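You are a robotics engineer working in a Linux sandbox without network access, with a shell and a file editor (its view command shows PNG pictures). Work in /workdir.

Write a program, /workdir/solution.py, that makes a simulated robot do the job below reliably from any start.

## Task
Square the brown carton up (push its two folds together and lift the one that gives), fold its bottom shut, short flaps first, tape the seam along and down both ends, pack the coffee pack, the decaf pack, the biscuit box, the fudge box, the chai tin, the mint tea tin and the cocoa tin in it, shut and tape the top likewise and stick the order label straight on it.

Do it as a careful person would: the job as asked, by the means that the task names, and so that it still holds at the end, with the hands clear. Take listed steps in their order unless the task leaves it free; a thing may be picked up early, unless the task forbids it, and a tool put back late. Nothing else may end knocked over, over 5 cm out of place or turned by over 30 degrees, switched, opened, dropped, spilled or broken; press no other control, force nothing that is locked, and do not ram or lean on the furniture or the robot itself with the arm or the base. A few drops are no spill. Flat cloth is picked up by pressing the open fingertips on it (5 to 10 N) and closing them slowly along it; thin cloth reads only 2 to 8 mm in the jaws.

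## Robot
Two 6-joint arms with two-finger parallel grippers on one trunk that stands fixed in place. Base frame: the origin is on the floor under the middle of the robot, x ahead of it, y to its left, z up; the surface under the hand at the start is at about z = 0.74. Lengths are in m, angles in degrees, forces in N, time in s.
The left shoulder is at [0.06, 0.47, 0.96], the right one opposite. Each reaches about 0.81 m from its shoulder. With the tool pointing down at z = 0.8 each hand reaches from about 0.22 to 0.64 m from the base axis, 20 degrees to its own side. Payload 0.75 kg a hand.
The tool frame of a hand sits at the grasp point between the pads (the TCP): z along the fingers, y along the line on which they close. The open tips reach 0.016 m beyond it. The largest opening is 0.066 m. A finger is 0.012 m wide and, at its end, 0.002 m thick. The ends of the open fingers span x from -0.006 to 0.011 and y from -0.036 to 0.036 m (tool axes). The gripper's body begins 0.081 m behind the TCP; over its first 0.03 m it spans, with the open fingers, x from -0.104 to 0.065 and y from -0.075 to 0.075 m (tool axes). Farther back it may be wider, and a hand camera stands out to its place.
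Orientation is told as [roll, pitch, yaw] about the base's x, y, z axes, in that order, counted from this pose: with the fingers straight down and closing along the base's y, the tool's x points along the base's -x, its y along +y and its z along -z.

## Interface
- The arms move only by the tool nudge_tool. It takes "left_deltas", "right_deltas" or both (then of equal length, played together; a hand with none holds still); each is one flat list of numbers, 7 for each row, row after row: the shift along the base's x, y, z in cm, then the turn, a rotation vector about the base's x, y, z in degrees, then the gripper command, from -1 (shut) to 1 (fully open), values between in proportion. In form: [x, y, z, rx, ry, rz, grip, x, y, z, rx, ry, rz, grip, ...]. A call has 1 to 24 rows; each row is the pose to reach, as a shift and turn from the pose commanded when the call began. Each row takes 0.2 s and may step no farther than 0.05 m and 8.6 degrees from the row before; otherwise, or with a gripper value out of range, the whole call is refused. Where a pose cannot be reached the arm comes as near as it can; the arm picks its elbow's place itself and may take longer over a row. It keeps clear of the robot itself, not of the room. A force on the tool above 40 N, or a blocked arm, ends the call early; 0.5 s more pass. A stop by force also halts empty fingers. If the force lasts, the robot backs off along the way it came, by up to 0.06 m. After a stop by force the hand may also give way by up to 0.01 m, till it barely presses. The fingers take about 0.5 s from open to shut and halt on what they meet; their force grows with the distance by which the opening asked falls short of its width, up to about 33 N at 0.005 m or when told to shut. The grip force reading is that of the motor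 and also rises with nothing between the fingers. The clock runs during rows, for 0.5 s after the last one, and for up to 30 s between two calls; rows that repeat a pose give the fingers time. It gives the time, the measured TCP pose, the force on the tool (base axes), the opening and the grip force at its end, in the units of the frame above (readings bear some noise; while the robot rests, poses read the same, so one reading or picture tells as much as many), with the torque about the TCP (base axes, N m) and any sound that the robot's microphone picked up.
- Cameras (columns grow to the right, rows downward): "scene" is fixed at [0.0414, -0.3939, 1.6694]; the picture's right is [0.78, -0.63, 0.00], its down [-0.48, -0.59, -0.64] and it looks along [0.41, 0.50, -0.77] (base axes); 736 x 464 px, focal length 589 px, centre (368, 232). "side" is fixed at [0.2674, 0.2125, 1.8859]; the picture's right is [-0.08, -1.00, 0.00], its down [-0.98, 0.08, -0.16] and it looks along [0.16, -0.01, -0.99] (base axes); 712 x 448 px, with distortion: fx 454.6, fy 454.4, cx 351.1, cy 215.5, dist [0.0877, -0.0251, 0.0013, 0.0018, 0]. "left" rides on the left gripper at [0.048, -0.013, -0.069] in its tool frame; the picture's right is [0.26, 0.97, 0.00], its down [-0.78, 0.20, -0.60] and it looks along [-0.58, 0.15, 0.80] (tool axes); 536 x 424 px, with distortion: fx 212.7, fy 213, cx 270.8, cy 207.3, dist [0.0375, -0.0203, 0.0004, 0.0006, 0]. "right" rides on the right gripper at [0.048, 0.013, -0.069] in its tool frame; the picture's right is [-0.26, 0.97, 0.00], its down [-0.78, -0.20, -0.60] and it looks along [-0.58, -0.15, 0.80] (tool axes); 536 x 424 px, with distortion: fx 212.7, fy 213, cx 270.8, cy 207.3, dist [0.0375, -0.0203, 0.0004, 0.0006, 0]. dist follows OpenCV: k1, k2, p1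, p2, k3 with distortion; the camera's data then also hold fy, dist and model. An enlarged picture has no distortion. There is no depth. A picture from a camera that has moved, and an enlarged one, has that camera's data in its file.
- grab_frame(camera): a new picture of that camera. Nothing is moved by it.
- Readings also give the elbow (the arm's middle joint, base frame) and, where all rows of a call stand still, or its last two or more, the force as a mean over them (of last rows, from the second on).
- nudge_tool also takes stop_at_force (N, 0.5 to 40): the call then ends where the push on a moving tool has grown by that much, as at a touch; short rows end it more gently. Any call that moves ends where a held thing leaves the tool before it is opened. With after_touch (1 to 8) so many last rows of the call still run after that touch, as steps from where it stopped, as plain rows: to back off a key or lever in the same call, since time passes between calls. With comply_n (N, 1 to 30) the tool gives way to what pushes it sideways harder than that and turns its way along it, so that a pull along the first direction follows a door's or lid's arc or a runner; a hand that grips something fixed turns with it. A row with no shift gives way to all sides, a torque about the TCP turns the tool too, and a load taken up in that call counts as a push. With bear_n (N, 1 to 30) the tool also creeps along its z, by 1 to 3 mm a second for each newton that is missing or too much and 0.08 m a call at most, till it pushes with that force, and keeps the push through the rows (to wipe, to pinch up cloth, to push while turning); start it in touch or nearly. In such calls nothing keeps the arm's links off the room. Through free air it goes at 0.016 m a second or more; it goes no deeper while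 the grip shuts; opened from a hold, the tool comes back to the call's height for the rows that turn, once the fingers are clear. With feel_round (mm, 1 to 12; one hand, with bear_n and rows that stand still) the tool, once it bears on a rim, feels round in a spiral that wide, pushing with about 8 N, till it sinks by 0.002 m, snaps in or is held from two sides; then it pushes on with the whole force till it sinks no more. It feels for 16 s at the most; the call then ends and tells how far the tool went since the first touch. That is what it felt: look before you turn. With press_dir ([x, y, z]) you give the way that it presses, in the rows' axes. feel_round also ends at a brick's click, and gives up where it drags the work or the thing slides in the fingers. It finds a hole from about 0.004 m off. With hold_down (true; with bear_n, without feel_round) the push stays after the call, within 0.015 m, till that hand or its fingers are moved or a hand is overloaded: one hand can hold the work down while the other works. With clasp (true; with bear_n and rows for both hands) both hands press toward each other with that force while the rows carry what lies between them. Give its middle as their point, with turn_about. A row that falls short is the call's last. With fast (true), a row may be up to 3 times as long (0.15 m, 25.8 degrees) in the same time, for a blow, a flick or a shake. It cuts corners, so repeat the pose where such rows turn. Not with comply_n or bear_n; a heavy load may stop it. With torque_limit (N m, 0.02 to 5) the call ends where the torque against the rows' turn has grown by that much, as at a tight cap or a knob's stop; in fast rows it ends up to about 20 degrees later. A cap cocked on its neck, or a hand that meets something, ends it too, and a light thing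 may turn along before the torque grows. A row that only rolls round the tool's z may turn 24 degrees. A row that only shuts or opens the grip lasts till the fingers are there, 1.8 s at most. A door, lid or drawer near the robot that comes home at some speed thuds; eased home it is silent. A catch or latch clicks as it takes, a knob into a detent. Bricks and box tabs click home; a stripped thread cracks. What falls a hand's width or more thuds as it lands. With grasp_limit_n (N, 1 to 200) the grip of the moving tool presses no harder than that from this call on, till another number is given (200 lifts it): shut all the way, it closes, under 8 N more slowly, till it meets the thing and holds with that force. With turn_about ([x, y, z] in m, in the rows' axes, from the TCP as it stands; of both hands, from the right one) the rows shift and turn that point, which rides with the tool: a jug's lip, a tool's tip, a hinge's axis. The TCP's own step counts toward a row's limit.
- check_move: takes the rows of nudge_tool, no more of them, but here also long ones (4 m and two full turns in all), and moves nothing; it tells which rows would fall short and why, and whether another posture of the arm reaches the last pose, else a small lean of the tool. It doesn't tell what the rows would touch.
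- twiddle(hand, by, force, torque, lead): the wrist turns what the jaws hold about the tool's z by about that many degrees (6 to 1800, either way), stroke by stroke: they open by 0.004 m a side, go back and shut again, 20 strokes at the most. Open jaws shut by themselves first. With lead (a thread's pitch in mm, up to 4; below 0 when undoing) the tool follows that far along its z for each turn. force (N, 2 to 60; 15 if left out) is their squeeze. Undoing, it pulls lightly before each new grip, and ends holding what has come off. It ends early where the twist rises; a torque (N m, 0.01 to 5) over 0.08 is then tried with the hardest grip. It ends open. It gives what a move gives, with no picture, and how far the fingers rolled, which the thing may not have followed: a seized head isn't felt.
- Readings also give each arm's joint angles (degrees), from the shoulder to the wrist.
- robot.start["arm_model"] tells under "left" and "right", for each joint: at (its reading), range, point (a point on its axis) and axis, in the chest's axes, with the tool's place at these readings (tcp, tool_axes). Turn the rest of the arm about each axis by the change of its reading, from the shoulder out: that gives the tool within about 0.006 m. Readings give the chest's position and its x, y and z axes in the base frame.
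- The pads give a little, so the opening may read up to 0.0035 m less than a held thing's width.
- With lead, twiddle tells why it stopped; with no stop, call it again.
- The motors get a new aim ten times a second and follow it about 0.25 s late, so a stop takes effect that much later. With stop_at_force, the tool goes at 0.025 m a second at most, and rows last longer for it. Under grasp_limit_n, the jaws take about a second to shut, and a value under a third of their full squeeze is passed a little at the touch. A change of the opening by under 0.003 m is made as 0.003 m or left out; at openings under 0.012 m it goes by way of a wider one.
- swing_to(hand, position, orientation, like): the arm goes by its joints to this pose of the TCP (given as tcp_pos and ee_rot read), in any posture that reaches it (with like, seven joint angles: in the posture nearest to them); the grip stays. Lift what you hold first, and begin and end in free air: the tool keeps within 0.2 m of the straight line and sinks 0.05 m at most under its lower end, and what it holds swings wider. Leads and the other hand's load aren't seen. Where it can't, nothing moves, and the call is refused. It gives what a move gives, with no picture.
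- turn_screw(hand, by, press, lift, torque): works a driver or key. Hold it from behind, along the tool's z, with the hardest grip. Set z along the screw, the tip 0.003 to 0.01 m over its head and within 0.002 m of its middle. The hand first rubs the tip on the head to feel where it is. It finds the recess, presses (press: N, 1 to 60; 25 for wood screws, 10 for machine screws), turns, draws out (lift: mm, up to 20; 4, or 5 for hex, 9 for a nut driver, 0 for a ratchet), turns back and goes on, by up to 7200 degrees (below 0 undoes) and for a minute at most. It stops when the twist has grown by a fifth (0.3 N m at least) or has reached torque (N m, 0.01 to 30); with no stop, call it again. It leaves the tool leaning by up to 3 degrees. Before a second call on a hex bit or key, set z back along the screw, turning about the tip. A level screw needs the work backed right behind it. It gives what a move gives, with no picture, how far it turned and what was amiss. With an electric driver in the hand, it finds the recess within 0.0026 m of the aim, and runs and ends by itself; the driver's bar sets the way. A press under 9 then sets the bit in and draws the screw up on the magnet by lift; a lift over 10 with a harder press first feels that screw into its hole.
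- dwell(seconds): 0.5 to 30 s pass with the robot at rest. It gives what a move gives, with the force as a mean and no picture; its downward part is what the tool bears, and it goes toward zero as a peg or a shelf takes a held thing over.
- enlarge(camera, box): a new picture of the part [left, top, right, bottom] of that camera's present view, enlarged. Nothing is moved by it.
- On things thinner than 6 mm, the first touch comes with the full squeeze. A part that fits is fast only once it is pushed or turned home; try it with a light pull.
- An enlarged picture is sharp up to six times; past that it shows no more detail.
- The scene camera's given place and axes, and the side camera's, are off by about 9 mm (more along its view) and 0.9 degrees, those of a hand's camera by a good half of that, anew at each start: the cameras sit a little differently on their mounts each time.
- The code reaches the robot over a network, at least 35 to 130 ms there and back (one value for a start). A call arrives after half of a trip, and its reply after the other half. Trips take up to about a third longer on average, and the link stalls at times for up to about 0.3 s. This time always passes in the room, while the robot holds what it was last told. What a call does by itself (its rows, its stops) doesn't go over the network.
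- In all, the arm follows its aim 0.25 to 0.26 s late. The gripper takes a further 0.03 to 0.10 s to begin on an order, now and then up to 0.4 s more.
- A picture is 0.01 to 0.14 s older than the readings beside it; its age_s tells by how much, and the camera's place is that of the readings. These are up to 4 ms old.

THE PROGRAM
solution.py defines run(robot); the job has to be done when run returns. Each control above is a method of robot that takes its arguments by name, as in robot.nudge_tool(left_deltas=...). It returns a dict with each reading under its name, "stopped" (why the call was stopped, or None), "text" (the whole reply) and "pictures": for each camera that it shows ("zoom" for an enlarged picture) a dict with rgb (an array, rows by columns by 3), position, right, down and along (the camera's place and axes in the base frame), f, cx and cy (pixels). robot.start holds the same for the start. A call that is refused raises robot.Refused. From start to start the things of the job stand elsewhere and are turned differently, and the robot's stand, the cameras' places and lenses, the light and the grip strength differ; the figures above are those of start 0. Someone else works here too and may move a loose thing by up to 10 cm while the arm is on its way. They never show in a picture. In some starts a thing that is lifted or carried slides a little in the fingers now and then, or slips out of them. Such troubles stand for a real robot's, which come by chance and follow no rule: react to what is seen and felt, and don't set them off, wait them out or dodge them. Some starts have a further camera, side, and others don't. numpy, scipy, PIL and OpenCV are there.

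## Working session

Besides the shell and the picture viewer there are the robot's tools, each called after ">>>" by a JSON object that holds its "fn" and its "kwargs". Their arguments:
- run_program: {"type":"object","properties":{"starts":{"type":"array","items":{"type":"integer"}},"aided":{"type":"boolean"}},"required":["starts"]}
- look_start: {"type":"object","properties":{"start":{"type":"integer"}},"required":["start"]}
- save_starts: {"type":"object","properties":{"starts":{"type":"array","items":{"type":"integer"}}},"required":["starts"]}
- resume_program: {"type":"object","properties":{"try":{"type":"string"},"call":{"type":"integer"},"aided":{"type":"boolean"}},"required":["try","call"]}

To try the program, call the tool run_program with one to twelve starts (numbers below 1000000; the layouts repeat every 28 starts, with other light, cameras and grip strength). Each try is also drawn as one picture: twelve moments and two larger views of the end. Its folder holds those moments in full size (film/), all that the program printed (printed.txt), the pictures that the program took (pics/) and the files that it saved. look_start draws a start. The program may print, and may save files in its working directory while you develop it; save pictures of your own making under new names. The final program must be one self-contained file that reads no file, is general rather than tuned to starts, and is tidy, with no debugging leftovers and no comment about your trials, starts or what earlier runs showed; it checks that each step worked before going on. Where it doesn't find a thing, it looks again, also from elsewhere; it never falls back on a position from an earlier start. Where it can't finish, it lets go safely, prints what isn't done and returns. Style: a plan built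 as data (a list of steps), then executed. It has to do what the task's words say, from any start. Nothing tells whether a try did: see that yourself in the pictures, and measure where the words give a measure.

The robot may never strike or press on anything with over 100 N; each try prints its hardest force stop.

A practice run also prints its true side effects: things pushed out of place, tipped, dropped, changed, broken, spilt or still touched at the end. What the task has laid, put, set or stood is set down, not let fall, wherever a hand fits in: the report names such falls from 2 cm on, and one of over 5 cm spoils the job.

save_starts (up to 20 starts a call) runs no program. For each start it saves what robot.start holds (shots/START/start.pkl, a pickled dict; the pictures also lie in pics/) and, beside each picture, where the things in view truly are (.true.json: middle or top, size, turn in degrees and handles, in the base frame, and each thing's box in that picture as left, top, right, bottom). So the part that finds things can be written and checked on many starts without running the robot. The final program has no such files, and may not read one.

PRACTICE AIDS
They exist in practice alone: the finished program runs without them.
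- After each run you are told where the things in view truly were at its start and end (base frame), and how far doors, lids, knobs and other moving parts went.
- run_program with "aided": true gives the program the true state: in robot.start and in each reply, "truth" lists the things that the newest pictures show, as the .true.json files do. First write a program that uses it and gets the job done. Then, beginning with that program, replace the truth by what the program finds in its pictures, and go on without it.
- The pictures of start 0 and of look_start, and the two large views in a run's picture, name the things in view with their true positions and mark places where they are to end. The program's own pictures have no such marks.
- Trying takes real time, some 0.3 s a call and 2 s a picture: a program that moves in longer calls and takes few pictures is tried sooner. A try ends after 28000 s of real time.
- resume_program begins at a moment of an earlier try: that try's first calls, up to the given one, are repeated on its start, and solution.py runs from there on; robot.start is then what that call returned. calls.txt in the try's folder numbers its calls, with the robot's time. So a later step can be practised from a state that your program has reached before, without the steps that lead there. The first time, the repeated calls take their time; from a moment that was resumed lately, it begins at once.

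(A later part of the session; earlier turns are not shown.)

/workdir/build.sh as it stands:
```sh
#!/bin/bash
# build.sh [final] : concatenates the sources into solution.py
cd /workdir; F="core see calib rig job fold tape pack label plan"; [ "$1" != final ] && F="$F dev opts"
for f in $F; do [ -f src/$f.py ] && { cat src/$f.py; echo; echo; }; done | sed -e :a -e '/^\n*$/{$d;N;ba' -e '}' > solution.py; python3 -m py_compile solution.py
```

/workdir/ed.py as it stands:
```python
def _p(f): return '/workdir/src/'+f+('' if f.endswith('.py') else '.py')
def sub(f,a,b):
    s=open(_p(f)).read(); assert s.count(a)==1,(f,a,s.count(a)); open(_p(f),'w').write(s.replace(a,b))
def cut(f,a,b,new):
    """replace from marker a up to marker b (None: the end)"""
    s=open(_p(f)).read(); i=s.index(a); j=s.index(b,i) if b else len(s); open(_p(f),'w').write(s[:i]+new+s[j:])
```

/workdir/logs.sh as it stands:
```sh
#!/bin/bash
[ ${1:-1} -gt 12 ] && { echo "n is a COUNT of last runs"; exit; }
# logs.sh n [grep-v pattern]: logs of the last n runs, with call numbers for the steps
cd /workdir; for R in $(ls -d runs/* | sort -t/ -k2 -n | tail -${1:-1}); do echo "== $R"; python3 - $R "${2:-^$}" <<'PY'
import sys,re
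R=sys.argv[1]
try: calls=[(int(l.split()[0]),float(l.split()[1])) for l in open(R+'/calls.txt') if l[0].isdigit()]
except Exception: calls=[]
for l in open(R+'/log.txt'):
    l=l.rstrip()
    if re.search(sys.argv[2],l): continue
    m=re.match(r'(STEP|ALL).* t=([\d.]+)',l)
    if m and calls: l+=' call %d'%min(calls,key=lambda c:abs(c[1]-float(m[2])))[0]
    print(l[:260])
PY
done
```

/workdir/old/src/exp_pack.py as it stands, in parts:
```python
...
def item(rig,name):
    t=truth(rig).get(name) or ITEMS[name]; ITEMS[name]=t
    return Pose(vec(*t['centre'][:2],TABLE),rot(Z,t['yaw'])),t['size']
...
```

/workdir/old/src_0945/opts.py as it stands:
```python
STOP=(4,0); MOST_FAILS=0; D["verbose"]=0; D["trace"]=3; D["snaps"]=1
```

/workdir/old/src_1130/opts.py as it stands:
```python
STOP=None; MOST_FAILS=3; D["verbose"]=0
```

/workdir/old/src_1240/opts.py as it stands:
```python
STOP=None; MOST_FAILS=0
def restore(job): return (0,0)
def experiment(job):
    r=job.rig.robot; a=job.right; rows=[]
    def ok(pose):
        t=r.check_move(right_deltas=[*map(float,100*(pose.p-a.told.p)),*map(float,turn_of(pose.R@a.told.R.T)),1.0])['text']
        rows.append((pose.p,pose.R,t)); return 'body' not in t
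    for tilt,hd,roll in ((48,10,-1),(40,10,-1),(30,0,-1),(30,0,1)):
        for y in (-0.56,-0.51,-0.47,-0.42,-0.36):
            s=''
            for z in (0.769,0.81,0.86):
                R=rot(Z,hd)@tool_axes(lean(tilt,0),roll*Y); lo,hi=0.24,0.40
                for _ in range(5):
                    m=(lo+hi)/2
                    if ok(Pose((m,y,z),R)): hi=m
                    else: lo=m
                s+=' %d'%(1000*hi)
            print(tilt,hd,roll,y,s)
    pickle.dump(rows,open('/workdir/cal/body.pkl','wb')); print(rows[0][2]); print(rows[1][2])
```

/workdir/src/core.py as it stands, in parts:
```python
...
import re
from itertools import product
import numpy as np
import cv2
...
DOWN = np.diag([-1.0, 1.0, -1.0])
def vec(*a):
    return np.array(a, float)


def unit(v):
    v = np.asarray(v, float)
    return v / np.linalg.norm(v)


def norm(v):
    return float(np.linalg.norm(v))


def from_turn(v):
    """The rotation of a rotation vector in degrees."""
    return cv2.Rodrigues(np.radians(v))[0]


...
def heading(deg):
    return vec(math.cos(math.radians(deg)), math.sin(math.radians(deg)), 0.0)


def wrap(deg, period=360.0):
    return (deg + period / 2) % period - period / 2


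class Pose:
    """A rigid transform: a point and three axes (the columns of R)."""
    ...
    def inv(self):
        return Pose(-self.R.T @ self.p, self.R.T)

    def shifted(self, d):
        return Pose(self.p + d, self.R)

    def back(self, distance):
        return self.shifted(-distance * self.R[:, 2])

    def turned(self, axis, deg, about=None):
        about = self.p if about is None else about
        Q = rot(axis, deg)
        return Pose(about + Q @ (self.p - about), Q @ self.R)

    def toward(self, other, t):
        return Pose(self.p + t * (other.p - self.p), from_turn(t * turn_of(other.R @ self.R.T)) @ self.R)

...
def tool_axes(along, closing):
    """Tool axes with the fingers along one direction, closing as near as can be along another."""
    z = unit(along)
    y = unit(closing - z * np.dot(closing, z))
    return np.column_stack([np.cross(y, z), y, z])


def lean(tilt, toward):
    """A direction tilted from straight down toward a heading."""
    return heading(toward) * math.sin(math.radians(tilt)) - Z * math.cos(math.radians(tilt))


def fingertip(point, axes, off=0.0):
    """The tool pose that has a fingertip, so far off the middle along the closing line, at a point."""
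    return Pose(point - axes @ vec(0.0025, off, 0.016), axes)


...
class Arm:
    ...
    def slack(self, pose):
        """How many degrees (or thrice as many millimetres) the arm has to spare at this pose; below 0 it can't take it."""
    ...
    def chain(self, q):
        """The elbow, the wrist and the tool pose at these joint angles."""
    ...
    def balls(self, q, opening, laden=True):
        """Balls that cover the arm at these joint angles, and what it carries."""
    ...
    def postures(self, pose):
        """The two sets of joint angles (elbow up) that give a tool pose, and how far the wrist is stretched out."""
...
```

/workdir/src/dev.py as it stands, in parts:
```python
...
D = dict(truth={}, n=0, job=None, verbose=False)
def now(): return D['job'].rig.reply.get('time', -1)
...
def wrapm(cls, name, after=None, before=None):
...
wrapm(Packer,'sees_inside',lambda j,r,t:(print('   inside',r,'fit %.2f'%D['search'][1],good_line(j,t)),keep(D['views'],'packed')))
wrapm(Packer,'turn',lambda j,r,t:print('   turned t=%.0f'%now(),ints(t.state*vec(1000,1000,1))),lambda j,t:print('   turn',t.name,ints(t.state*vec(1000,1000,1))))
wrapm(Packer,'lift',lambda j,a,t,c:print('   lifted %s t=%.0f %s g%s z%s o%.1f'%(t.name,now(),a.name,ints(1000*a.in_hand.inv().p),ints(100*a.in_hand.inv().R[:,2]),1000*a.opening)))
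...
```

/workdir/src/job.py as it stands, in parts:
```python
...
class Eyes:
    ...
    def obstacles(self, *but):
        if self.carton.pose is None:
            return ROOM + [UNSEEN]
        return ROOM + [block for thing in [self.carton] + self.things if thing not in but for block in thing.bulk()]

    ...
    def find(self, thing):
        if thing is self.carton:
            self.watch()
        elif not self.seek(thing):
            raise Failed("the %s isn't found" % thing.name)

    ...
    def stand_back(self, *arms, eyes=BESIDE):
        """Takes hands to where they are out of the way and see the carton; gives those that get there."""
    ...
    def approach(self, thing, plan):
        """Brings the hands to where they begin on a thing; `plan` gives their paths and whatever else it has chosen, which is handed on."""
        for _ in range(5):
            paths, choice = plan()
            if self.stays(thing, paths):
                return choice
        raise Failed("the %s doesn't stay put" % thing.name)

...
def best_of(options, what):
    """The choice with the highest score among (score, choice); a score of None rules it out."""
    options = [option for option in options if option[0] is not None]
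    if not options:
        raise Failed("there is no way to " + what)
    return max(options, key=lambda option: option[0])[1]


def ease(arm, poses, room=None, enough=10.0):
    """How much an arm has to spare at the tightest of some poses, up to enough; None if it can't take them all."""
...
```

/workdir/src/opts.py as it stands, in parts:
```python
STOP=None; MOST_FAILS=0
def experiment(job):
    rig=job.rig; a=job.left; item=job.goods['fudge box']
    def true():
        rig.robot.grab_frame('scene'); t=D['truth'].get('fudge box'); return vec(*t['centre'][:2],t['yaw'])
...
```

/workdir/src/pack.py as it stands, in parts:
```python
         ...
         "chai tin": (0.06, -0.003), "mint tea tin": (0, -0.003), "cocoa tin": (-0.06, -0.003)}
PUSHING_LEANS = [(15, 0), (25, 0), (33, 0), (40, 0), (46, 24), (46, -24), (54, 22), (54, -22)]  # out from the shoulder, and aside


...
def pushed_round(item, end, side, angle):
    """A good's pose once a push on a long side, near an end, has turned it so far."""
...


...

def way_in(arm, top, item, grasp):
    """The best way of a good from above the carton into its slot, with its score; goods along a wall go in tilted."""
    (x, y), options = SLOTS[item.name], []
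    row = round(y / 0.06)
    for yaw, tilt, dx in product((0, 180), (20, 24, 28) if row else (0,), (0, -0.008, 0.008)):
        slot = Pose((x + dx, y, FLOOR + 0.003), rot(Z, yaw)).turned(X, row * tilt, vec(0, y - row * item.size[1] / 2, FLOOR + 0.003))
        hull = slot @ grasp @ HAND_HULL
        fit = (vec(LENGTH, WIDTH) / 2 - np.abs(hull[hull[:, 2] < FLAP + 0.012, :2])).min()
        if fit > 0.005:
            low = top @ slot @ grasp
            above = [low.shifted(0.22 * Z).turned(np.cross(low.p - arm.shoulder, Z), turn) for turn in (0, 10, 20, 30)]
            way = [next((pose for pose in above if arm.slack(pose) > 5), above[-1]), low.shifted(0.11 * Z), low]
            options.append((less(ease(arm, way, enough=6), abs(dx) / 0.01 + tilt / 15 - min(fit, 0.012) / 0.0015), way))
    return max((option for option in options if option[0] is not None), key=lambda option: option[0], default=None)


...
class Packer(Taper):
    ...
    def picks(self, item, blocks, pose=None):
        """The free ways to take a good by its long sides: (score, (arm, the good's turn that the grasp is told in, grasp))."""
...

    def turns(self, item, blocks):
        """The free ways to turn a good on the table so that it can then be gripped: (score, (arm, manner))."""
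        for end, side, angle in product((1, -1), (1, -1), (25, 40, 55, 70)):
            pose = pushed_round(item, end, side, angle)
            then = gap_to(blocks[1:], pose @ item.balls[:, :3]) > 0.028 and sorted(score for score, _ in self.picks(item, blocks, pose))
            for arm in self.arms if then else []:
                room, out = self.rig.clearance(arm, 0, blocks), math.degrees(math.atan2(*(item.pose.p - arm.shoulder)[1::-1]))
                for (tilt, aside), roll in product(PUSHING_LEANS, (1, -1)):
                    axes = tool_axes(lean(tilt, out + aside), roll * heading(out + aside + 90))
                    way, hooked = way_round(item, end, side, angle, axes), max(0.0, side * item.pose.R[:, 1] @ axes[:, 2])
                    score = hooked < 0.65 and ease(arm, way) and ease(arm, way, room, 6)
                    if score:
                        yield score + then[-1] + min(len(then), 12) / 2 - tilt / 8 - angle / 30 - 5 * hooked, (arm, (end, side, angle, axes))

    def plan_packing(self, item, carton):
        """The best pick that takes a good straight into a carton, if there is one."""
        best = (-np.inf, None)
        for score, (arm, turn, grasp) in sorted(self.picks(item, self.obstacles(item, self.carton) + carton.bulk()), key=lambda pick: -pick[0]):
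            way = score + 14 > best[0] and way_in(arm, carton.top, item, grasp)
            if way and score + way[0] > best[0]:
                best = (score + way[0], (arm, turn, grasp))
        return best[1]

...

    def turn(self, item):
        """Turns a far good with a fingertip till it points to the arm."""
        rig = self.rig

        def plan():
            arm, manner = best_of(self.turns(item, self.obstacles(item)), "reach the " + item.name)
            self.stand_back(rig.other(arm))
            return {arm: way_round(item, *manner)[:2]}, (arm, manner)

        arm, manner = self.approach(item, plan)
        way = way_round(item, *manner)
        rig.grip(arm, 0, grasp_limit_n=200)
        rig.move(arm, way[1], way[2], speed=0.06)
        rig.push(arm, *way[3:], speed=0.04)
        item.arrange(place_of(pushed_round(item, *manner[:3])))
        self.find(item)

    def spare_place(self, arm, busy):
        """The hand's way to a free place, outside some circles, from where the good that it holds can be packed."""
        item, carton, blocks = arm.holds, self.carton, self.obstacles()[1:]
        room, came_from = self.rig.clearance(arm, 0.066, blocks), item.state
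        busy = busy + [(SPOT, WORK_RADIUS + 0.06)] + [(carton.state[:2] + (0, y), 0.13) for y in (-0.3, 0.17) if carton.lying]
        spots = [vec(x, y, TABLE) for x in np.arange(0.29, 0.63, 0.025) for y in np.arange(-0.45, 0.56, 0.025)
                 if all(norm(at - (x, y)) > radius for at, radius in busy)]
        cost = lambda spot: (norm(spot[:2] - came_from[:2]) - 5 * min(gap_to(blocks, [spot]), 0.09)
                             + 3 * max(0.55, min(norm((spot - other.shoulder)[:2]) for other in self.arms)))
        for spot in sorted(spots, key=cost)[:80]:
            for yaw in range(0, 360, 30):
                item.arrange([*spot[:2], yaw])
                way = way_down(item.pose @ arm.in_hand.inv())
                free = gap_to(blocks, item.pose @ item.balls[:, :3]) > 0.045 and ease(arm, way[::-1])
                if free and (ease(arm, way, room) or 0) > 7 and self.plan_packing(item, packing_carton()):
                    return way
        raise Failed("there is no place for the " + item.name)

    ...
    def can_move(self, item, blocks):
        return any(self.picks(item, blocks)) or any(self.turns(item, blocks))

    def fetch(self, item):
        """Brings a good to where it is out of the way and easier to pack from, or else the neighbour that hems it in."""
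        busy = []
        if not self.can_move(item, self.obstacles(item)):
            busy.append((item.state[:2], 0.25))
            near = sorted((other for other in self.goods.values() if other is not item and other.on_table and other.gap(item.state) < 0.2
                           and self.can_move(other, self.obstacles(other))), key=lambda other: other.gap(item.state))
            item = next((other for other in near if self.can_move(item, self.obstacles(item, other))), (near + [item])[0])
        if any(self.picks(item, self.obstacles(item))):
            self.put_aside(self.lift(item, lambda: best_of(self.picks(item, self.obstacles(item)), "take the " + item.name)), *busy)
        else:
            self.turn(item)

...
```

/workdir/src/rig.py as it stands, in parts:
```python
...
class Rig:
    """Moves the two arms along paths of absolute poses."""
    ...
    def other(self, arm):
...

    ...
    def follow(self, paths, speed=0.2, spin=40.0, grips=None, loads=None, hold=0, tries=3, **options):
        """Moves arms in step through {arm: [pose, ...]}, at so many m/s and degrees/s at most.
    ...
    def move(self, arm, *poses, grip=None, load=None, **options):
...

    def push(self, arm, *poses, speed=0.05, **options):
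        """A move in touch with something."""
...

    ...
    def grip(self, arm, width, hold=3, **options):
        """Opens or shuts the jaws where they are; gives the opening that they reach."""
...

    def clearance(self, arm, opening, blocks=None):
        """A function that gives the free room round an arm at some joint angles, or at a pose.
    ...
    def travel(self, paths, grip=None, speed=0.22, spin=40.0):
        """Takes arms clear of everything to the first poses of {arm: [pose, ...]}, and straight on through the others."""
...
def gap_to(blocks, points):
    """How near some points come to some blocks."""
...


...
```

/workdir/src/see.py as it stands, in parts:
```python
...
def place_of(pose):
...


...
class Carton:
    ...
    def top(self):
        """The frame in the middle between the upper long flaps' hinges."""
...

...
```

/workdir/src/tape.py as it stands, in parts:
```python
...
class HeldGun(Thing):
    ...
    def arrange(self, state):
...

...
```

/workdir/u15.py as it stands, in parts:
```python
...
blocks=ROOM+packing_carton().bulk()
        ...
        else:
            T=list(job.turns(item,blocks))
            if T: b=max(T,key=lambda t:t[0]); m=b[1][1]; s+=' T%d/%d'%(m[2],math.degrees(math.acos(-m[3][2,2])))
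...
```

```bash
cd /workdir; cat u5.py; cat > /tmp/e.py <<'EOF'
from ed import *
sub('pack','''PUSHING_LEANS = [(15, 0), (25, 0), (33, 0), (40, 0), (46, 24), (46, -24), (54, 22), (54, -22)]  # out from the shoulder, and aside
''','')
sub('core','from itertools import product\n','from functools import partial\nfrom itertools import product\n')
sub('pack','''def way_in(''','''def way_along(item, shift, axes):
    """The poses by which shut fingers with these axes draw a good along by its top."""
    hand = lambda share, up=0.0: fingertip(item.pose @ (Z * (item.size[2] + 0.002 + up)) + share * shift, axes)
    return [hand(0, 0.03).back(0.05), hand(0, 0.03), hand(0, 0.012), *map(hand, (0, 0, 0.5, 1)), hand(1, 0.03).back(0.03)]


def way_in(''')
cut('pack','''    def turns(self''','''    def plan_packing(''','''    def nudges(self, item, blocks):
        """The free ways to draw or turn a good on the table, so that it can then be gripped: (score, (arm, way, force, its pose then))."""
        arm = min(self.arms, key=lambda arm: norm(item.pose.p - arm.shoulder))
        room, out = self.rig.clearance(arm, 0, blocks), math.degrees(math.atan2(*(item.pose.p - arm.shoulder)[1::-1]))
        shifts = [-length * heading(out + aside) for length, aside in product((0.05, 0.08, 0.11), (0, 30, -30, 60, -60))]
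        moves = [(item.pose.shifted(shift), partial(way_along, item, shift), 2 * unit(shift) - 4 * Z, norm(shift) / 0.05) for shift in shifts]
        moves += [(pushed_round(item, *manner), partial(way_round, item, *manner), np.zeros(3), 3 + manner[2] / 30)
                  for manner in product((1, -1), (1, -1), (25, 40, 55, 70))]
        for pose, way_for, force, cost in moves:
            gap = gap_to(blocks[1:], np.vstack([item.pose.toward(pose, share) @ item.balls[:, :3] for share in (0.5, 0.75, 1)]))
            then = gap > 0.03 and sorted(score for score, _ in self.picks(item, blocks, pose))
            for tilt, roll in product((15, 25, 33, 41), (1, -1)) if then else []:
                way = way_for(tool_axes(lean(tilt, out), roll * heading(out + 90)))
                score = ease(arm, way) and ease(arm, way, room, 6)
                if score:
                    yield score + then[-1] + min(len(then), 12) / 2 + min(gap, 0.06) / 0.005 - tilt / 8 - cost, (arm, way, force, pose)

''')
cut('pack','''    def turn(self''','''    def spare_place(''','''    def nudge(self, item):
        """Draws or turns a good with a fingertip to where it can be gripped."""
        rig = self.rig

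        def plan():
            arm, way, *_ = choice = best_of(self.nudges(item, self.obstacles(item)), "reach the " + item.name)
            self.stand_back(rig.other(arm))
            return {arm: way[:2]}, choice

        arm, way, force, pose = self.approach(item, plan)
        way = [hand.shifted(item.pose.p - planned) for hand in way]
        rig.grip(arm, 0, grasp_limit_n=200)
        rig.move(arm, way[1], way[2], speed=0.06)
        rig.push(arm, *way[3:], load=[force * Z] + [force] * (len(way) - 5) + [np.zeros(3)], speed=0.04)
        item.arrange(place_of(pose))
        self.find(item)

''')
sub('pack','any(self.turns(item, blocks))','any(self.nudges(item, blocks))')
sub('pack','            self.turn(item)','            self.nudge(item)')
sub('pack','''        way = [hand.shifted(item.pose.p - planned) for hand in way]
''','''        way = [item.pose @ hand for hand in way]
''')
sub('pack','''            return {arm: way[:2]}, choice

        arm, way, force, pose =''','''            return {arm: way[:2]}, (arm, [item.pose.inv() @ hand for hand in way], force, pose)

        arm, way, force, pose =''')
sub('pack','arm, way, *_ = choice = best_of(self.nudges','arm, way, force, pose = best_of(self.nudges')
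sub('dev',"wrapm(Packer,'turn',","wrapm(Packer,'nudge',")
EOF
./py /tmp/e.py; sed -i 's/job.turns/job.nudges/; s/b=max(T,key=lambda t:t\[0\]); m=b\[1\]\[1\]; s+=.*/b=max(T,key=lambda t:t[0]); s+=" D" if b[1][2].any() else " T"/' u15.py; ./py u15.py "fudge box" "chai tin"
```

```text
from off import *
LAY=pickle.load(open('lay.pkl','rb'))
def setup(s):
    D=LAY[s]
    for t in job.things:
        tr=next((v for k,v in D.items() if k.endswith(t.name)),None)
        if tr: t.arrange([*tr['centre'][:2],tr['yaw']+(90 if t is job.label else 0)])
    c=D['brown carton']; F=Pose(c['centre'],rot(Z,c['yaw']+90)); g=F@vec(0.01,-0.44,0); job.gun.arrange([g[0],g[1],10+c['yaw']+90])
    carton.lying=False; carton.arrange(np.r_[SPOT,-55,90,[90]*4,[0]*4]); return c
def park():
    for arm in job.arms:
        target=carton.pose.p+0.02*Z; P=rig.vantage(arm,target,[vec(target[0]-0.04,target[1]+0.3*arm.side,1.14)]); arm.joints=arm.postures(P)[0][0]; arm.pose=arm.aim=P
if __name__=='__main__':
  setup(0); park(); print(L.pose.p,R.pose.p)
  for s in range(14):
    setup(s); out=[]; t0=time.time(); done=[]
    for item in job.goods.values():
        bl=job.obstacles(item,*done); p=job.plan_packing(item,carton.top,bl); done.append(item)
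        if p: out.append(p[0].name[0]); continue
        best=lambda b: max(job.picks(item,ANYHOW,b),key=lambda p:p[0],default=None)
        f=best(bl); g=f or best(ROOM+carton.bulk()); h=g or best(ROOM)
        out.append('%s%s:%s'%(item.name[:4],ints(1000*item.state[:2]),('F%s%.0f'%(f[1].name[0],f[0]) if f else 'blocked' if g else 'early%s%.0f'%(h[1].name[0],h[0]) if h else 'NONE')))
    print(s,*out,'gap %.0f'%(1000*min(i.gap(SPOT) for i in job.goods.values())),'%.1fs'%(time.time()-t0))
fudge 0.68 0.2 0.676  P5 P2 D D D D D D P3 P5 P5 P5 6s
fudge 0.68 0.132 0.706  P0 D D D -- D D D P-2 P3 P3 P3 5s
fudge 0.62 0.03 0.712  D D D -- -- -- D D P0 P3 P3 D 6s
fudge 0.69 0.1 0.731  D D D -- -- -- D D D P-1 P-1 P-2 5s
fudge 0.67 -0.15 0.689  P0 P3 P4 P4 P2 D D D D D D D 6s
chai  0.68 0.2 0.676  P5 P2 P3 P5 P5 P5 0s
chai  0.68 0.132 0.706  P0 D P-2 P2 P4 P3 1s
chai  0.62 0.03 0.712  D D P0 P2 P2 D 2s
chai  0.69 0.1 0.731  D D D P-2 P-1 P-2 1s
chai  0.67 -0.15 0.689  P0 P5 P5 P4 P1 D 1s
```

```bash
cd /workdir; cat > /tmp/e.py <<'EOF'
from ed import *
sub('pack','product((0.05, 0.08, 0.11), (0, 30, -30, 60, -60))','product((0.05, 0.09, 0.13), (0, 30, -30, 55, -55))')
sub('pack','on the table, so that it can then be gripped: (score','on the table, best so that it can then be gripped: (score')
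cut('pack','''            then = gap > 0.03 and sorted''','''    def plan_packing(''','''            then = sorted(score for score, _ in self.picks(item, blocks, pose)) if gap > 0.03 else []
            gain = then[-1] + min(len(then), 12) / 2 if then else -60 * norm(pose.p - arm.shoulder)
            for tilt, roll in product((15, 25, 33, 41), (1, -1)) if then or (gap > 0.03 and force.any()) else []:
                way = way_for(tool_axes(lean(tilt, out), roll * heading(out + 90)))
                score = ease(arm, way) and ease(arm, way, room, 6)
                if score:
                    yield score + gain + min(gap, 0.06) / 0.005 - tilt / 8 - cost, (arm, way, force, pose)

''')
EOF
./py /tmp/e.py; ./py u15.py "fudge box"; echo 'STOP=(2,0); MOST_FAILS=1; D["verbose"]=0' > src/opts.py; ./build.sh
```

```text
fudge 0.68 0.2 0.676  P5 P2 D D D D D D P3 P5 P5 P5 6s
fudge 0.68 0.132 0.706  P0 D D D D D D D P-2 P3 P3 P3 5s
fudge 0.62 0.03 0.712  D D D D D D D D P0 P3 P3 D 7s
fudge 0.69 0.1 0.731  D D D D D D D D D P-1 P-1 P-2 6s
fudge 0.67 -0.15 0.689  P0 P3 P4 P4 P2 D D D D D D D 6s
```

>>> {"fn": "resume_program", "kwargs": {"try": "152_start11", "call": 49, "aided": true}}

```text
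start 11: the program ran to its end; ended at 87 s after 2 calls; force stops 0; side effects: none; picture: runs/161_start11/film.png
truly, at the start (base frame, m): brown carton middle [0.45, -0.085, 0.742], turned -90.0 degrees; coffee pack middle [0.471, 0.331, 0.757], turned -152.0 degrees; brown carton inside top [0.405, -0.085, 0.828], turned -90.0 degrees; decaf pack middle [0.344, 0.332, 0.757], turned 161.0 degrees; biscuit box middle [0.667, -0.175, 0.755], turned 141.0 degrees; fudge box middle [0.679, 0.134, 0.754], turned -100.0 degrees; chai tin middle [0.315, 0.248, 0.758], turned -9.0 degrees; mint tea tin middle [0.387, 0.203, 0.758], turned -152.0 degrees; cocoa tin middle [0.542, 0.08, 0.758], turned -92.0 degrees; order label middle [0.695, -0.47, 0.815], turned -90.0 degrees; brown carton back bottom flap middle [0.356, -0.255, 0.752], turned to 0.0 degrees (shut 90.0, open 0.0); brown carton back wall middle [0.45, -0.255, 0.752], turned to 178.0 degrees (shut 90.0, open 0.0); brown carton right bottom flap middle [0.36, -0.29, 0.745], turned to -0.0 degrees (shut 90.0, open 0.0); brown carton front bottom flap middle [0.356, -0.085, 0.742], turned to 0.0 degrees (shut 90.0, open 0.0); brown carton right wall middle [0.45, -0.29, 0.745], turned to 2.0 degrees (shut 90.0, open 0.0); brown carton left bottom flap middle [0.36, -0.05, 0.749], turned to 0.0 degrees (shut 90.0, open 0.0)
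truly, at the end (base frame, m): coffee pack middle [0.471, 0.331, 0.757], turned -152.0 degrees; brown carton inside top [0.405, -0.085, 0.828], turned -90.0 degrees; decaf pack middle [0.344, 0.332, 0.757], turned 161.0 degrees; biscuit box middle [0.667, -0.175, 0.755], turned 141.0 degrees; fudge box middle [0.679, 0.134, 0.754], turned -100.0 degrees; chai tin middle [0.315, 0.248, 0.758], turned -9.0 degrees; mint tea tin middle [0.387, 0.203, 0.758], turned -152.0 degrees; cocoa tin middle [0.594, 0.401, 0.758], turned -91.0 degrees; order label middle [0.695, -0.47, 0.815], turned -90.0 degrees; red tape gun middle [0.464, -0.526, 0.769], turned 10.0 degrees; brown carton left wall middle [0.45, -0.05, 0.749], turned to 2.0 degrees (shut 90.0, open 0.0); brown carton right wall middle [0.45, -0.29, 0.745], turned to 2.0 degrees (shut 90.0, open 0.0); brown carton left top flap middle [0.54, -0.05, 0.749], turned to 0.0 degrees (shut 90.0, open 0.0); brown carton left bottom flap middle [0.36, -0.05, 0.749], turned to 0.0 degrees (shut 90.0, open 0.0); brown carton back wall middle [0.45, -0.255, 0.752], turned to 178.0 degrees (shut 90.0, open 0.0); brown carton right top flap middle [0.54, -0.29, 0.745], turned to -0.0 degrees (shut 90.0, open 0.0)
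truly, parts that move: brown carton back bottom flap turns from 90 (shut) to 0 (open) degrees: 0 at the start, 0 to 0 on the way, 0 at the end; brown carton back wall turns from 90 (shut) to 0 (open) degrees: 178 at the start, 178 to 178 on the way, 178 at the end; brown carton right bottom flap turns from 90 (shut) to 0 (open) degrees: -0 at the start, -0 to -0 on the way, -0 at the end; brown carton front bottom flap turns from 90 (shut) to 0 (open) degrees: 0 at the start, 0 to 0 on the way, 0 at the end; brown carton right wall turns from 90 (shut) to 0 (open) degrees: 2 at the start, 2 to 2 on the way, 2 at the end; brown carton left bottom flap turns from 90 (shut) to 0 (open) degrees: 0 at the start, 0 to 0 on the way, 0 at the end; brown carton left wall turns from 90 (shut) to 0 (open) degrees: 2 at the start, 2 to 2 on the way, 2 at the end; brown carton left top flap turns from 90 (shut) to 0 (open) degrees: 0 at the start, 0 to 0 on the way, 0 at the end
```

```bash
cd /workdir; ./logs.sh 1
```

```text
== runs/161_start11
resume (np.float64(0.0), (1, 0))
STEP 1.0 make_room  t=86.5 call 49
STEP 2.0 stop t=86.5 call 49
```

```bash
cd /workdir; echo 'STOP=(3,0); MOST_FAILS=0; D["tips"]=(2,0); D["trace"]=2; D["snaps"]=0' > src/opts.py; ./build.sh
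```

```text
(no output)
```

>>> {"fn": "resume_program", "kwargs": {"try": "152_start10", "call": 22, "aided": true}}

```text
start 10: the program ran to its end; ended at 62 s after 58 calls; force stops 0; side effects: none; picture: runs/162_start10/film.png
truly, at the start (base frame, m): brown carton middle [0.45, 0.115, 0.742], turned -90.0 degrees; coffee pack middle [0.318, 0.311, 0.757], turned 126.0 degrees; brown carton inside top [0.405, 0.115, 0.828], turned -90.0 degrees; decaf pack middle [0.425, 0.33, 0.757], turned -92.0 degrees; biscuit box middle [0.677, 0.221, 0.755], turned -89.0 degrees; fudge box middle [0.663, 0.393, 0.754], turned -169.0 degrees; chai tin middle [0.341, 0.417, 0.758], turned -91.0 degrees; mint tea tin middle [0.512, 0.537, 0.758], turned -115.0 degrees; cocoa tin middle [0.43, 0.463, 0.758], turned -116.0 degrees; order label middle [0.695, -0.27, 0.815], turned -90.0 degrees; brown carton back bottom flap middle [0.356, -0.055, 0.752], turned to 0.0 degrees (shut 90.0, open 0.0); brown carton front bottom flap middle [0.356, 0.115, 0.742], turned to 0.0 degrees (shut 90.0, open 0.0); brown carton left bottom flap middle [0.36, 0.15, 0.749], turned to 0.0 degrees (shut 90.0, open 0.0); brown carton back wall middle [0.45, -0.055, 0.752], turned to 178.0 degrees (shut 90.0, open 0.0); brown carton left wall middle [0.45, 0.15, 0.749], turned to 2.0 degrees (shut 90.0, open 0.0); brown carton back top flap middle [0.544, -0.055, 0.752], turned to 0.0 degrees (shut 90.0, open 0.0)
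truly, at the end (base frame, m): brown carton middle [0.438, 0.071, 0.742], turned -85.0 degrees; coffee pack middle [0.318, 0.311, 0.757], turned 126.0 degrees; brown carton inside top [0.394, 0.067, 0.829], turned -85.0 degrees; decaf pack middle [0.424, 0.33, 0.757], turned -93.0 degrees; biscuit box middle [0.677, 0.221, 0.755], turned -89.0 degrees; fudge box middle [0.663, 0.393, 0.754], turned -169.0 degrees; chai tin middle [0.341, 0.417, 0.758], turned -91.0 degrees; mint tea tin middle [0.512, 0.537, 0.758], turned -115.0 degrees; cocoa tin middle [0.43, 0.463, 0.758], turned -116.0 degrees; order label middle [0.695, -0.27, 0.815], turned -90.0 degrees; brown carton back wall middle [0.452, -0.099, 0.752], turned to 178.0 degrees (shut 90.0, open 0.0); brown carton back bottom flap middle [0.358, -0.106, 0.752], turned to 0.0 degrees (shut 90.0, open 0.0); brown carton back top flap middle [0.545, -0.091, 0.752], turned to 0.0 degrees (shut 90.0, open 0.0); brown carton left wall middle [0.436, 0.106, 0.749], turned to 2.0 degrees (shut 90.0, open 0.0); brown carton left top flap middle [0.525, 0.113, 0.749], turned to 0.0 degrees (shut 90.0, open 0.0); red tape gun middle [0.464, -0.326, 0.769], turned 10.0 degrees
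truly, parts that move: brown carton back bottom flap turns from 90 (shut) to 0 (open) degrees: 0 at the start, 0 to 0 on the way, 0 at the end; brown carton front bottom flap turns from 90 (shut) to 0 (open) degrees: 0 at the start, 0 to 0 on the way, 0 at the end; brown carton left bottom flap turns from 90 (shut) to 0 (open) degrees: 0 at the start, 0 to 0 on the way, 0 at the end; brown carton back wall turns from 90 (shut) to 0 (open) degrees: 178 at the start, 178 to 178 on the way, 178 at the end; brown carton left wall turns from 90 (shut) to 0 (open) degrees: 2 at the start, 2 to 2 on the way, 2 at the end; brown carton back top flap turns from 90 (shut) to 0 (open) degrees: 0 at the start, 0 to 0 on the way, 0 at the end; brown carton left top flap turns from 90 (shut) to 0 (open) degrees: 0 at the start, 0 to 0 on the way, 0 at the end; brown carton front top flap turns from 90 (shut) to 0 (open) degrees: 0 at the start, 0 to 0 on the way, 0 at the end
```

```bash
cd /workdir; ./logs.sh 1 | cut -c1-200 | head -50
```

```text
== runs/162_start10
resume (np.float64(0.0), (2, 0))
STEP 2.0 square  t=29.5 call 22
     t=31.6 l(457,219,827) F(-4,2,2) r(441,-189,819) F(6,3,-6) 439.2
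     t=32.3 l(461,217,830) F(-7,2,5) r(444,-185,823) F(-4,-4,0) 434.2
     t=33.1 l(461,218,829) F(-6,3,4) r(445,-186,821) F(-6,-3,-1) 435.2
   t=34.3 l tip(462,250,819) e(0,0,-1) F(-2,1,6) box(450,30,747) x(0,100,0) phi2
   t=35.4 l tip(462,250,819) e(1,0,-1) F(-3,2,6) box(450,30,747) x(0,100,0) phi2
     t=35.4 l(462,250,819) F(-3,2,6) r(445,-185,821) F(-4,-4,0) 435.9
     t=36.8 l(459,251,746) F(3,-2,-3) r(440,-185,750) F(3,3,-6) 436.6
     t=37.6 l(459,251,746) F(2,-2,-2) r(445,-186,750) F(-4,-3,0) 437.7
   t=38.6 l tip(459,252,742) e(-2,2,1) F(-8,4,8) r tip(445,-154,753) e(1,0,7) F(-9,-9,15) box(450,30,747) x(0,100,0) phi2
     t=38.6 l(459,252,742) F(-8,4,8) r(444,-186,745) F(-9,-9,15) 437.8
     t=39.8 l(459,252,742) F(-7,2,10) r(443,-187,750) F(3,2,0) 439.2
     t=40.5 l(459,252,742) F(-6,3,11) r(442,-185,752) F(2,1,2) 436.7
     t=41.3 l(459,252,742) F(-6,3,11) r(444,-187,754) F(5,5,-5) 438.8
   t=42.3 l tip(459,252,742) e(-2,7,0) F(-13,9,12) r tip(447,-147,766) e(3,-1,4) F(-5,-5,0) box(450,31,747) x(0,100,0) phi2
   t=43.1 l tip(459,251,742) e(-2,10,-1) F(-14,10,15) r tip(447,-142,766) e(3,-1,4) F(-5,-4,0) box(450,36,747) x(1,100,0) phi2
     t=43.1 l(459,251,742) F(-14,10,15) r(447,-173,758) F(-5,-4,0) 425.3
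   t=44.1 l tip(460,248,742) e(-1,6,-1) F(-11,11,9) r tip(437,-126,769) e(-7,15,7) F(-5,-4,0) box(450,39,747) x(1,100,0) phi2
   t=45.1 l tip(460,247,742) e(-1,5,0) F(-11,11,9) r tip(437,-126,769) e(-7,15,7) F(-5,-4,0) box(450,38,747) x(1,100,0) phi2
     t=45.1 l(460,247,742) F(-11,11,9) r(438,-158,760) F(-5,-4,0) 405.9
   t=46.1 l tip(448,220,742) e(-13,-21,0) F(-7,2,1) r tip(428,-115,770) e(-16,26,4) F(-2,-2,4) box(447,11,747) x(-3,100,0) phi2
   t=47.2 l tip(443,209,743) e(-18,-33,0) F(-6,3,1) r tip(420,-102,775) e(-24,38,6) F(-2,-2,3) box(446,0,747) x(-5,100,0) phi2
   t=48.2 l tip(438,198,744) e(-22,-43,1) F(-6,2,-1) r tip(412,-90,779) e(-32,50,8) F(-2,-1,1) box(445,-11,747) x(-7,100,0) phi2
   t=49.3 l tip(438,198,744) e(-22,-43,1) F(-4,2,0) r tip(412,-88,792) e(-32,50,6) F(-2,-2,2) box(445,-11,747) x(-7,100,0) phi2
   t=50.6 l tip(443,205,744) e(-18,-37,1) F(-2,1,-1) r tip(417,-90,812) e(-27,43,6) F(1,0,6) box(445,-11,747) x(-7,100,0) phi2
   t=51.6 l tip(446,210,743) e(-15,-32,0) F(-1,1,0) r tip(420,-94,828) e(-23,33,2) F(-2,-2,5) box(445,-11,747) x(-7,100,0) phi2
   t=52.6 l tip(448,215,743) e(-12,-27,0) F(-3,1,0) r tip(423,-89,846) e(-20,30,1) F(-2,-1,5) box(445,-11,747) x(-7,100,0) phi2
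     t=52.6 l(448,215,743) F(-3,1,0) r(425,-119,833) F(-2,-1,5) 347.3
   t=53.7 l tip(447,213,743) e(-14,-29,0) F(-1,1,1) r tip(424,-96,833) e(-20,31,7) F(3,2,-6) box(445,-11,747) x(-7,100,0) phi2
   t=54.7 l tip(443,207,743) e(-17,-35,0) F(-2,1,-1) r tip(417,-94,815) e(-27,39,8) F(2,1,-7) box(445,-11,747) x(-7,100,0) phi2
   t=55.8 l tip(438,198,743) e(-23,-43,0) F(-4,0,-1) r tip(409,-90,795) e(-35,48,8) F(0,0,-6) box(445,-11,747) x(-7,100,0) phi2
   t=56.9 l tip(443,207,743) e(-18,-35,0) F(-2,1,0) r tip(418,-98,789) e(-26,40,11) F(2,3,-5) box(445,-11,747) x(-7,100,0) phi2
   t=57.9 l tip(448,214,742) e(-13,-28,-1) F(0,-1,1) r tip(428,-111,779) e(-16,28,8) F(4,3,-5) box(445,-11,747) x(-7,100,0) phi2
   t=58.9 l tip(449,214,742) e(-12,-27,-1) F(-2,-4,2) r tip(436,-125,769) e(-8,16,7) F(4,4,-6) box(445,-11,747) x(-7,100,0) phi2
     t=58.9 l(449,214,742) F(-2,-4,2) r(437,-157,760) F(4,4,-6) 372.0
   t=59.9 l tip(455,238,742) e(-6,-9,-2) F(1,-1,0) r tip(441,-142,763) e(-3,8,4) F(6,5,0) box(445,-13,748) x(-8,100,3) phi2
   t=61.0 l tip(463,251,782) e(2,1,-3) F(-1,1,0) r tip(447,-155,799) e(3,-1,1) F(-1,-2,3) box(445,-14,747) x(-8,100,0) phi2
   t=61.8 l tip(464,252,822) e(3,2,-4) F(-1,0,0) r tip(450,-154,839) e(6,0,1) F(-1,-2,3) box(445,-14,747) x(-8,100,0) phi2
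     t=61.8 l(464,252,822) F(-1,0,0) r(449,-186,830) F(-1,-2,3) 438.8
   FAILED t=61.8 | l p(466,257,837) e(3,2,-4) r0.5 F(0,-1,-4) o7.2 | r p(450,-159,854) e(6,0,1) r0.9 F(1,0,-4) o66.0
    est (445,29,747) y-0 sh2 U(0,0,0,0) | err(0,43,-1) -4.9 up(10,1,0) phi2
quit: the fold doesn't give
```

```bash
cd /workdir; cat >> src/dev.py <<'EOF'
_play3=Rig.play
def _play4(self,rows,touching=(),**o):
    r=_play3(self,rows,touching,**o)
    for a in rows:
        if a not in touching:
            q=a.joints; P=a.chain(q)[2]@a.told.inv()@a.sent; qc=min(a.postures(P)[0],key=lambda x:np.abs(wrap(x-q)).sum())
            D.setdefault('lags',[]).append((a.name,now(),q,wrap(qc-q),a.sense.copy(),a.weight,a.pose.p-a.aim.p,a.force,a.torque))
    if len(D.get('lags',[]))%5<2: pickle.dump(D.get('lags'),open('lags.pkl','wb'))
    return r
Rig.play=_play4
EOF
cat > src/opts.py <<'EOF'
STOP=None; MOST_FAILS=0
def experiment(job):
    rig=job.rig; dice=np.random.default_rng(1)
    for k in range(10):
        P={a:Pose((dice.uniform(0.33,0.58),a.side*dice.uniform(0.2,0.4),dice.uniform(0.87,1.0)),from_turn(vec(dice.uniform(-30,30),dice.uniform(-40,0),dice.uniform(-40,40)))@DOWN) for a in job.arms}
        P={a:[p] for a,p in P.items() if a.slack(p)>3}
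        if not P: continue
        rig.travel(P)
        for i in range(4): rig.follow({a:[a.aim.shifted(dice.normal(0,0.012,3)).turned(dice.normal(0,1,3),3)] for a in P},speed=0.08)
    pickle.dump(D.get('lags'),open('lags.pkl','wb'))
EOF
./build.sh
```

```text
(no output)
```

>>> {"fn": "run_program", "kwargs": {"starts": [10,5,35], "aided": true}}

```text
start 10: the program ran to its end; ended at 62 s after 50 calls; force stops 0; side effects: none; picture: runs/163_start10/film.png
truly, at the start (base frame, m): brown carton middle [0.45, 0.115, 0.742], turned -90.0 degrees; coffee pack middle [0.318, 0.311, 0.757], turned 126.0 degrees; brown carton inside top [0.405, 0.115, 0.828], turned -90.0 degrees; decaf pack middle [0.425, 0.33, 0.757], turned -92.0 degrees; biscuit box middle [0.677, 0.221, 0.755], turned -89.0 degrees; fudge box middle [0.663, 0.393, 0.754], turned -169.0 degrees; chai tin middle [0.341, 0.417, 0.758], turned -91.0 degrees; mint tea tin middle [0.512, 0.537, 0.758], turned -115.0 degrees; cocoa tin middle [0.43, 0.463, 0.758], turned -116.0 degrees; order label middle [0.695, -0.27, 0.815], turned -90.0 degrees; brown carton back bottom flap middle [0.356, -0.055, 0.752], turned to 0.0 degrees (shut 90.0, open 0.0); brown carton front bottom flap middle [0.356, 0.115, 0.742], turned to 0.0 degrees (shut 90.0, open 0.0); brown carton left bottom flap middle [0.36, 0.15, 0.749], turned to 0.0 degrees (shut 90.0, open 0.0); brown carton back wall middle [0.45, -0.055, 0.752], turned to 178.0 degrees (shut 90.0, open 0.0); brown carton left wall middle [0.45, 0.15, 0.749], turned to 2.0 degrees (shut 90.0, open 0.0); brown carton back top flap middle [0.544, -0.055, 0.752], turned to 0.0 degrees (shut 90.0, open 0.0)
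truly, at the end (base frame, m): brown carton middle [0.45, 0.115, 0.742], turned -90.0 degrees; coffee pack middle [0.318, 0.311, 0.757], turned 126.0 degrees; brown carton inside top [0.405, 0.115, 0.828], turned -90.0 degrees; decaf pack middle [0.425, 0.33, 0.757], turned -92.0 degrees; biscuit box middle [0.677, 0.221, 0.755], turned -89.0 degrees; fudge box middle [0.663, 0.393, 0.754], turned -169.0 degrees; chai tin middle [0.341, 0.417, 0.758], turned -91.0 degrees; mint tea tin middle [0.512, 0.537, 0.758], turned -115.0 degrees; cocoa tin middle [0.43, 0.463, 0.758], turned -116.0 degrees; order label middle [0.695, -0.27, 0.815], turned -90.0 degrees; brown carton left wall middle [0.45, 0.15, 0.749], turned to 2.0 degrees (shut 90.0, open 0.0); brown carton left top flap middle [0.54, 0.15, 0.749], turned to 0.0 degrees (shut 90.0, open 0.0); red tape gun middle [0.464, -0.326, 0.769], turned 10.0 degrees; brown carton left bottom flap middle [0.36, 0.15, 0.749], turned to 0.0 degrees (shut 90.0, open 0.0); brown carton front top flap middle [0.544, 0.115, 0.742], turned to 0.0 degrees (shut 90.0, open 0.0); brown carton front bottom flap middle [0.356, 0.115, 0.742], turned to 0.0 degrees (shut 90.0, open 0.0)
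truly, parts that move: brown carton back bottom flap turns from 90 (shut) to 0 (open) degrees: 0 at the start, 0 to 0 on the way, 0 at the end; brown carton front bottom flap turns from 90 (shut) to 0 (open) degrees: 0 at the start, 0 to 0 on the way, 0 at the end; brown carton left bottom flap turns from 90 (shut) to 0 (open) degrees: 0 at the start, 0 to 0 on the way, 0 at the end; brown carton back wall turns from 90 (shut) to 0 (open) degrees: 178 at the start, 178 to 178 on the way, 178 at the end; brown carton left wall turns from 90 (shut) to 0 (open) degrees: 2 at the start, 2 to 2 on the way, 2 at the end; brown carton back top flap turns from 90 (shut) to 0 (open) degrees: 0 at the start, 0 to 0 on the way, 0 at the end; brown carton left top flap turns from 90 (shut) to 0 (open) degrees: 0 at the start, 0 to 0 on the way, 0 at the end; brown carton front top flap turns from 90 (shut) to 0 (open) degrees: 0 at the start, 0 to 0 on the way, 0 at the end

start 5: the program ran to its end; ended at 62 s after 50 calls; force stops 0; side effects: none; picture: runs/163_start5/film.png
truly, at the start (base frame, m): brown carton middle [0.404, 0.02, 0.742], turned -68.0 degrees; coffee pack middle [0.341, 0.291, 0.757], turned -17.0 degrees; brown carton inside top [0.363, 0.004, 0.828], turned -68.0 degrees; decaf pack middle [0.584, 0.496, 0.757], turned 74.0 degrees; biscuit box middle [0.338, 0.536, 0.755], turned -69.0 degrees; fudge box middle [0.477, 0.248, 0.754], turned 46.0 degrees; chai tin middle [0.311, 0.382, 0.758], turned -159.0 degrees; mint tea tin middle [0.62, 0.116, 0.758], turned -107.0 degrees; cocoa tin middle [0.423, 0.417, 0.758], turned -43.0 degrees; order label middle [0.686, -0.288, 0.815], turned -70.0 degrees; brown carton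 left bottom flap middle [0.308, 0.019, 0.749], turned to 0.0 degrees (shut 90.0, open 0.0); brown carton front bottom flap middle [0.317, -0.015, 0.742], turned to 0.0 degrees (shut 90.0, open 0.0); brown carton left wall middle [0.391, 0.053, 0.749], turned to 2.0 degrees (shut 90.0, open 0.0); brown carton back bottom flap middle [0.381, -0.172, 0.752], turned to 0.0 degrees (shut 90.0, open 0.0); brown carton left top flap middle [0.474, 0.087, 0.749], turned to 0.0 degrees (shut 90.0, open 0.0); brown carton front top flap middle [0.491, 0.056, 0.742], turned to 0.0 degrees (shut 90.0, open 0.0)
truly, at the end (base frame, m): brown carton middle [0.404, 0.02, 0.742], turned -68.0 degrees; coffee pack middle [0.341, 0.291, 0.757], turned -17.0 degrees; decaf pack middle [0.584, 0.496, 0.757], turned 74.0 degrees; biscuit box middle [0.338, 0.536, 0.755], turned -69.0 degrees; fudge box middle [0.477, 0.248, 0.754], turned 46.0 degrees; chai tin middle [0.311, 0.382, 0.758], turned -159.0 degrees; mint tea tin middle [0.62, 0.116, 0.758], turned -107.0 degrees; cocoa tin middle [0.423, 0.417, 0.758], turned -43.0 degrees; order label middle [0.686, -0.288, 0.815], turned -70.0 degrees; red tape gun middle [0.414, -0.376, 0.769], turned 10.0 degrees; brown carton left top flap middle [0.474, 0.087, 0.749], turned to 0.0 degrees (shut 90.0, open 0.0); label feeder middle [0.711, -0.279, 0.777], turned -70.0 degrees; brown carton back wall middle [0.468, -0.137, 0.752], turned to 178.0 degrees (shut 90.0, open 0.0); brown carton right bottom flap middle [0.398, -0.203, 0.745], turned to -0.0 degrees (shut 90.0, open 0.0); brown carton back top flap middle [0.555, -0.102, 0.752], turned to 0.0 degrees (shut 90.0, open 0.0); brown carton back bottom flap middle [0.381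, -0.172, 0.752], turned to 0.0 degrees (shut 90.0, open 0.0)
truly, parts that move: brown carton left bottom flap turns from 90 (shut) to 0 (open) degrees: 0 at the start, 0 to 0 on the way, 0 at the end; brown carton front bottom flap turns from 90 (shut) to 0 (open) degrees: 0 at the start, 0 to 0 on the way, 0 at the end; brown carton left wall turns from 90 (shut) to 0 (open) degrees: 2 at the start, 2 to 2 on the way, 2 at the end; brown carton back bottom flap turns from 90 (shut) to 0 (open) degrees: 0 at the start, 0 to 0 on the way, 0 at the end; brown carton left top flap turns from 90 (shut) to 0 (open) degrees: 0 at the start, 0 to 0 on the way, 0 at the end; brown carton front top flap turns from 90 (shut) to 0 (open) degrees: 0 at the start, 0 to 0 on the way, 0 at the end; brown carton back wall turns from 90 (shut) to 0 (open) degrees: 178 at the start, 178 to 178 on the way, 178 at the end; brown carton right bottom flap turns from 90 (shut) to 0 (open) degrees: -0 at the start, -0 to -0 on the way, -0 at the end

start 35: the program ran to its end; ended at 62 s after 50 calls; force stops 0; side effects: none; picture: runs/163_start35/film.png
truly, at the start (base frame, m): brown carton middle [0.432, 0.075, 0.742], turned -86.0 degrees; coffee pack middle [0.333, 0.344, 0.757], turned 131.0 degrees; brown carton inside top [0.388, 0.072, 0.828], turned -86.0 degrees; decaf pack middle [0.618, 0.335, 0.757], turned 42.0 degrees; biscuit box middle [0.638, 0.468, 0.755], turned -9.0 degrees; fudge box middle [0.505, 0.384, 0.754], turned 35.0 degrees; chai tin middle [0.315, 0.532, 0.758], turned 121.0 degrees; mint tea tin middle [0.458, 0.472, 0.758], turned 82.0 degrees; cocoa tin middle [0.638, 0.169, 0.758], turned -173.0 degrees; order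 label middle [0.725, -0.273, 0.815], turned -116.0 degrees; brown carton front bottom flap middle [0.339, 0.068, 0.742], turned to 0.0 degrees (shut 90.0, open 0.0); brown carton left bottom flap middle [0.34, 0.103, 0.749], turned to 0.0 degrees (shut 90.0, open 0.0); brown carton back bottom flap middle [0.351, -0.101, 0.752], turned to 0.0 degrees (shut 90.0, open 0.0); brown carton right bottom flap middle [0.357, -0.136, 0.745], turned to -0.0 degrees (shut 90.0, open 0.0); brown carton left wall middle [0.43, 0.11, 0.749], turned to 2.0 degrees (shut 90.0, open 0.0); brown carton back wall middle [0.444, -0.095, 0.752], turned to 178.0 degrees (shut 90.0, open 0.0)
truly, at the end (base frame, m): brown carton middle [0.432, 0.075, 0.742], turned -86.0 degrees; coffee pack middle [0.333, 0.344, 0.757], turned 131.0 degrees; brown carton inside top [0.388, 0.072, 0.828], turned -86.0 degrees; decaf pack middle [0.618, 0.335, 0.757], turned 42.0 degrees; biscuit box middle [0.638, 0.468, 0.755], turned -9.0 degrees; fudge box middle [0.505, 0.384, 0.754], turned 35.0 degrees; chai tin middle [0.315, 0.532, 0.758], turned 121.0 degrees; mint tea tin middle [0.458, 0.472, 0.758], turned 82.0 degrees; cocoa tin middle [0.638, 0.169, 0.758], turned -173.0 degrees; order label middle [0.725, -0.273, 0.815], turned -116.0 degrees; red tape gun middle [0.414, -0.326, 0.769], turned 10.0 degrees; brown carton left top flap middle [0.519, 0.116, 0.749], turned to 0.0 degrees (shut 90.0, open 0.0); brown carton left wall middle [0.43, 0.11, 0.749], turned to 2.0 degrees (shut 90.0, open 0.0); brown carton left bottom flap middle [0.34, 0.103, 0.749], turned to 0.0 degrees (shut 90.0, open 0.0); brown carton right top flap middle [0.537, -0.123, 0.745], turned to -0.0 degrees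 (shut 90.0, open 0.0); brown carton front top flap middle [0.526, 0.081, 0.742], turned to 0.0 degrees (shut 90.0, open 0.0)
truly, parts that move: brown carton front bottom flap turns from 90 (shut) to 0 (open) degrees: 0 at the start, 0 to 0 on the way, 0 at the end; brown carton left bottom flap turns from 90 (shut) to 0 (open) degrees: 0 at the start, 0 to 0 on the way, 0 at the end; brown carton back bottom flap turns from 90 (shut) to 0 (open) degrees: 0 at the start, 0 to 0 on the way, 0 at the end; brown carton right bottom flap turns from 90 (shut) to 0 (open) degrees: -0 at the start, -0 to -0 on the way, -0 at the end; brown carton left wall turns from 90 (shut) to 0 (open) degrees: 2 at the start, 2 to 2 on the way, 2 at the end; brown carton back wall turns from 90 (shut) to 0 (open) degrees: 178 at the start, 178 to 178 on the way, 178 at the end; brown carton right top flap turns from 90 (shut) to 0 (open) degrees: -0 at the start, -0 to -0 on the way, -0 at the end; brown carton right wall turns from 90 (shut) to 0 (open) degrees: 2 at the start, 2 to 2 on the way, 2 at the end
```

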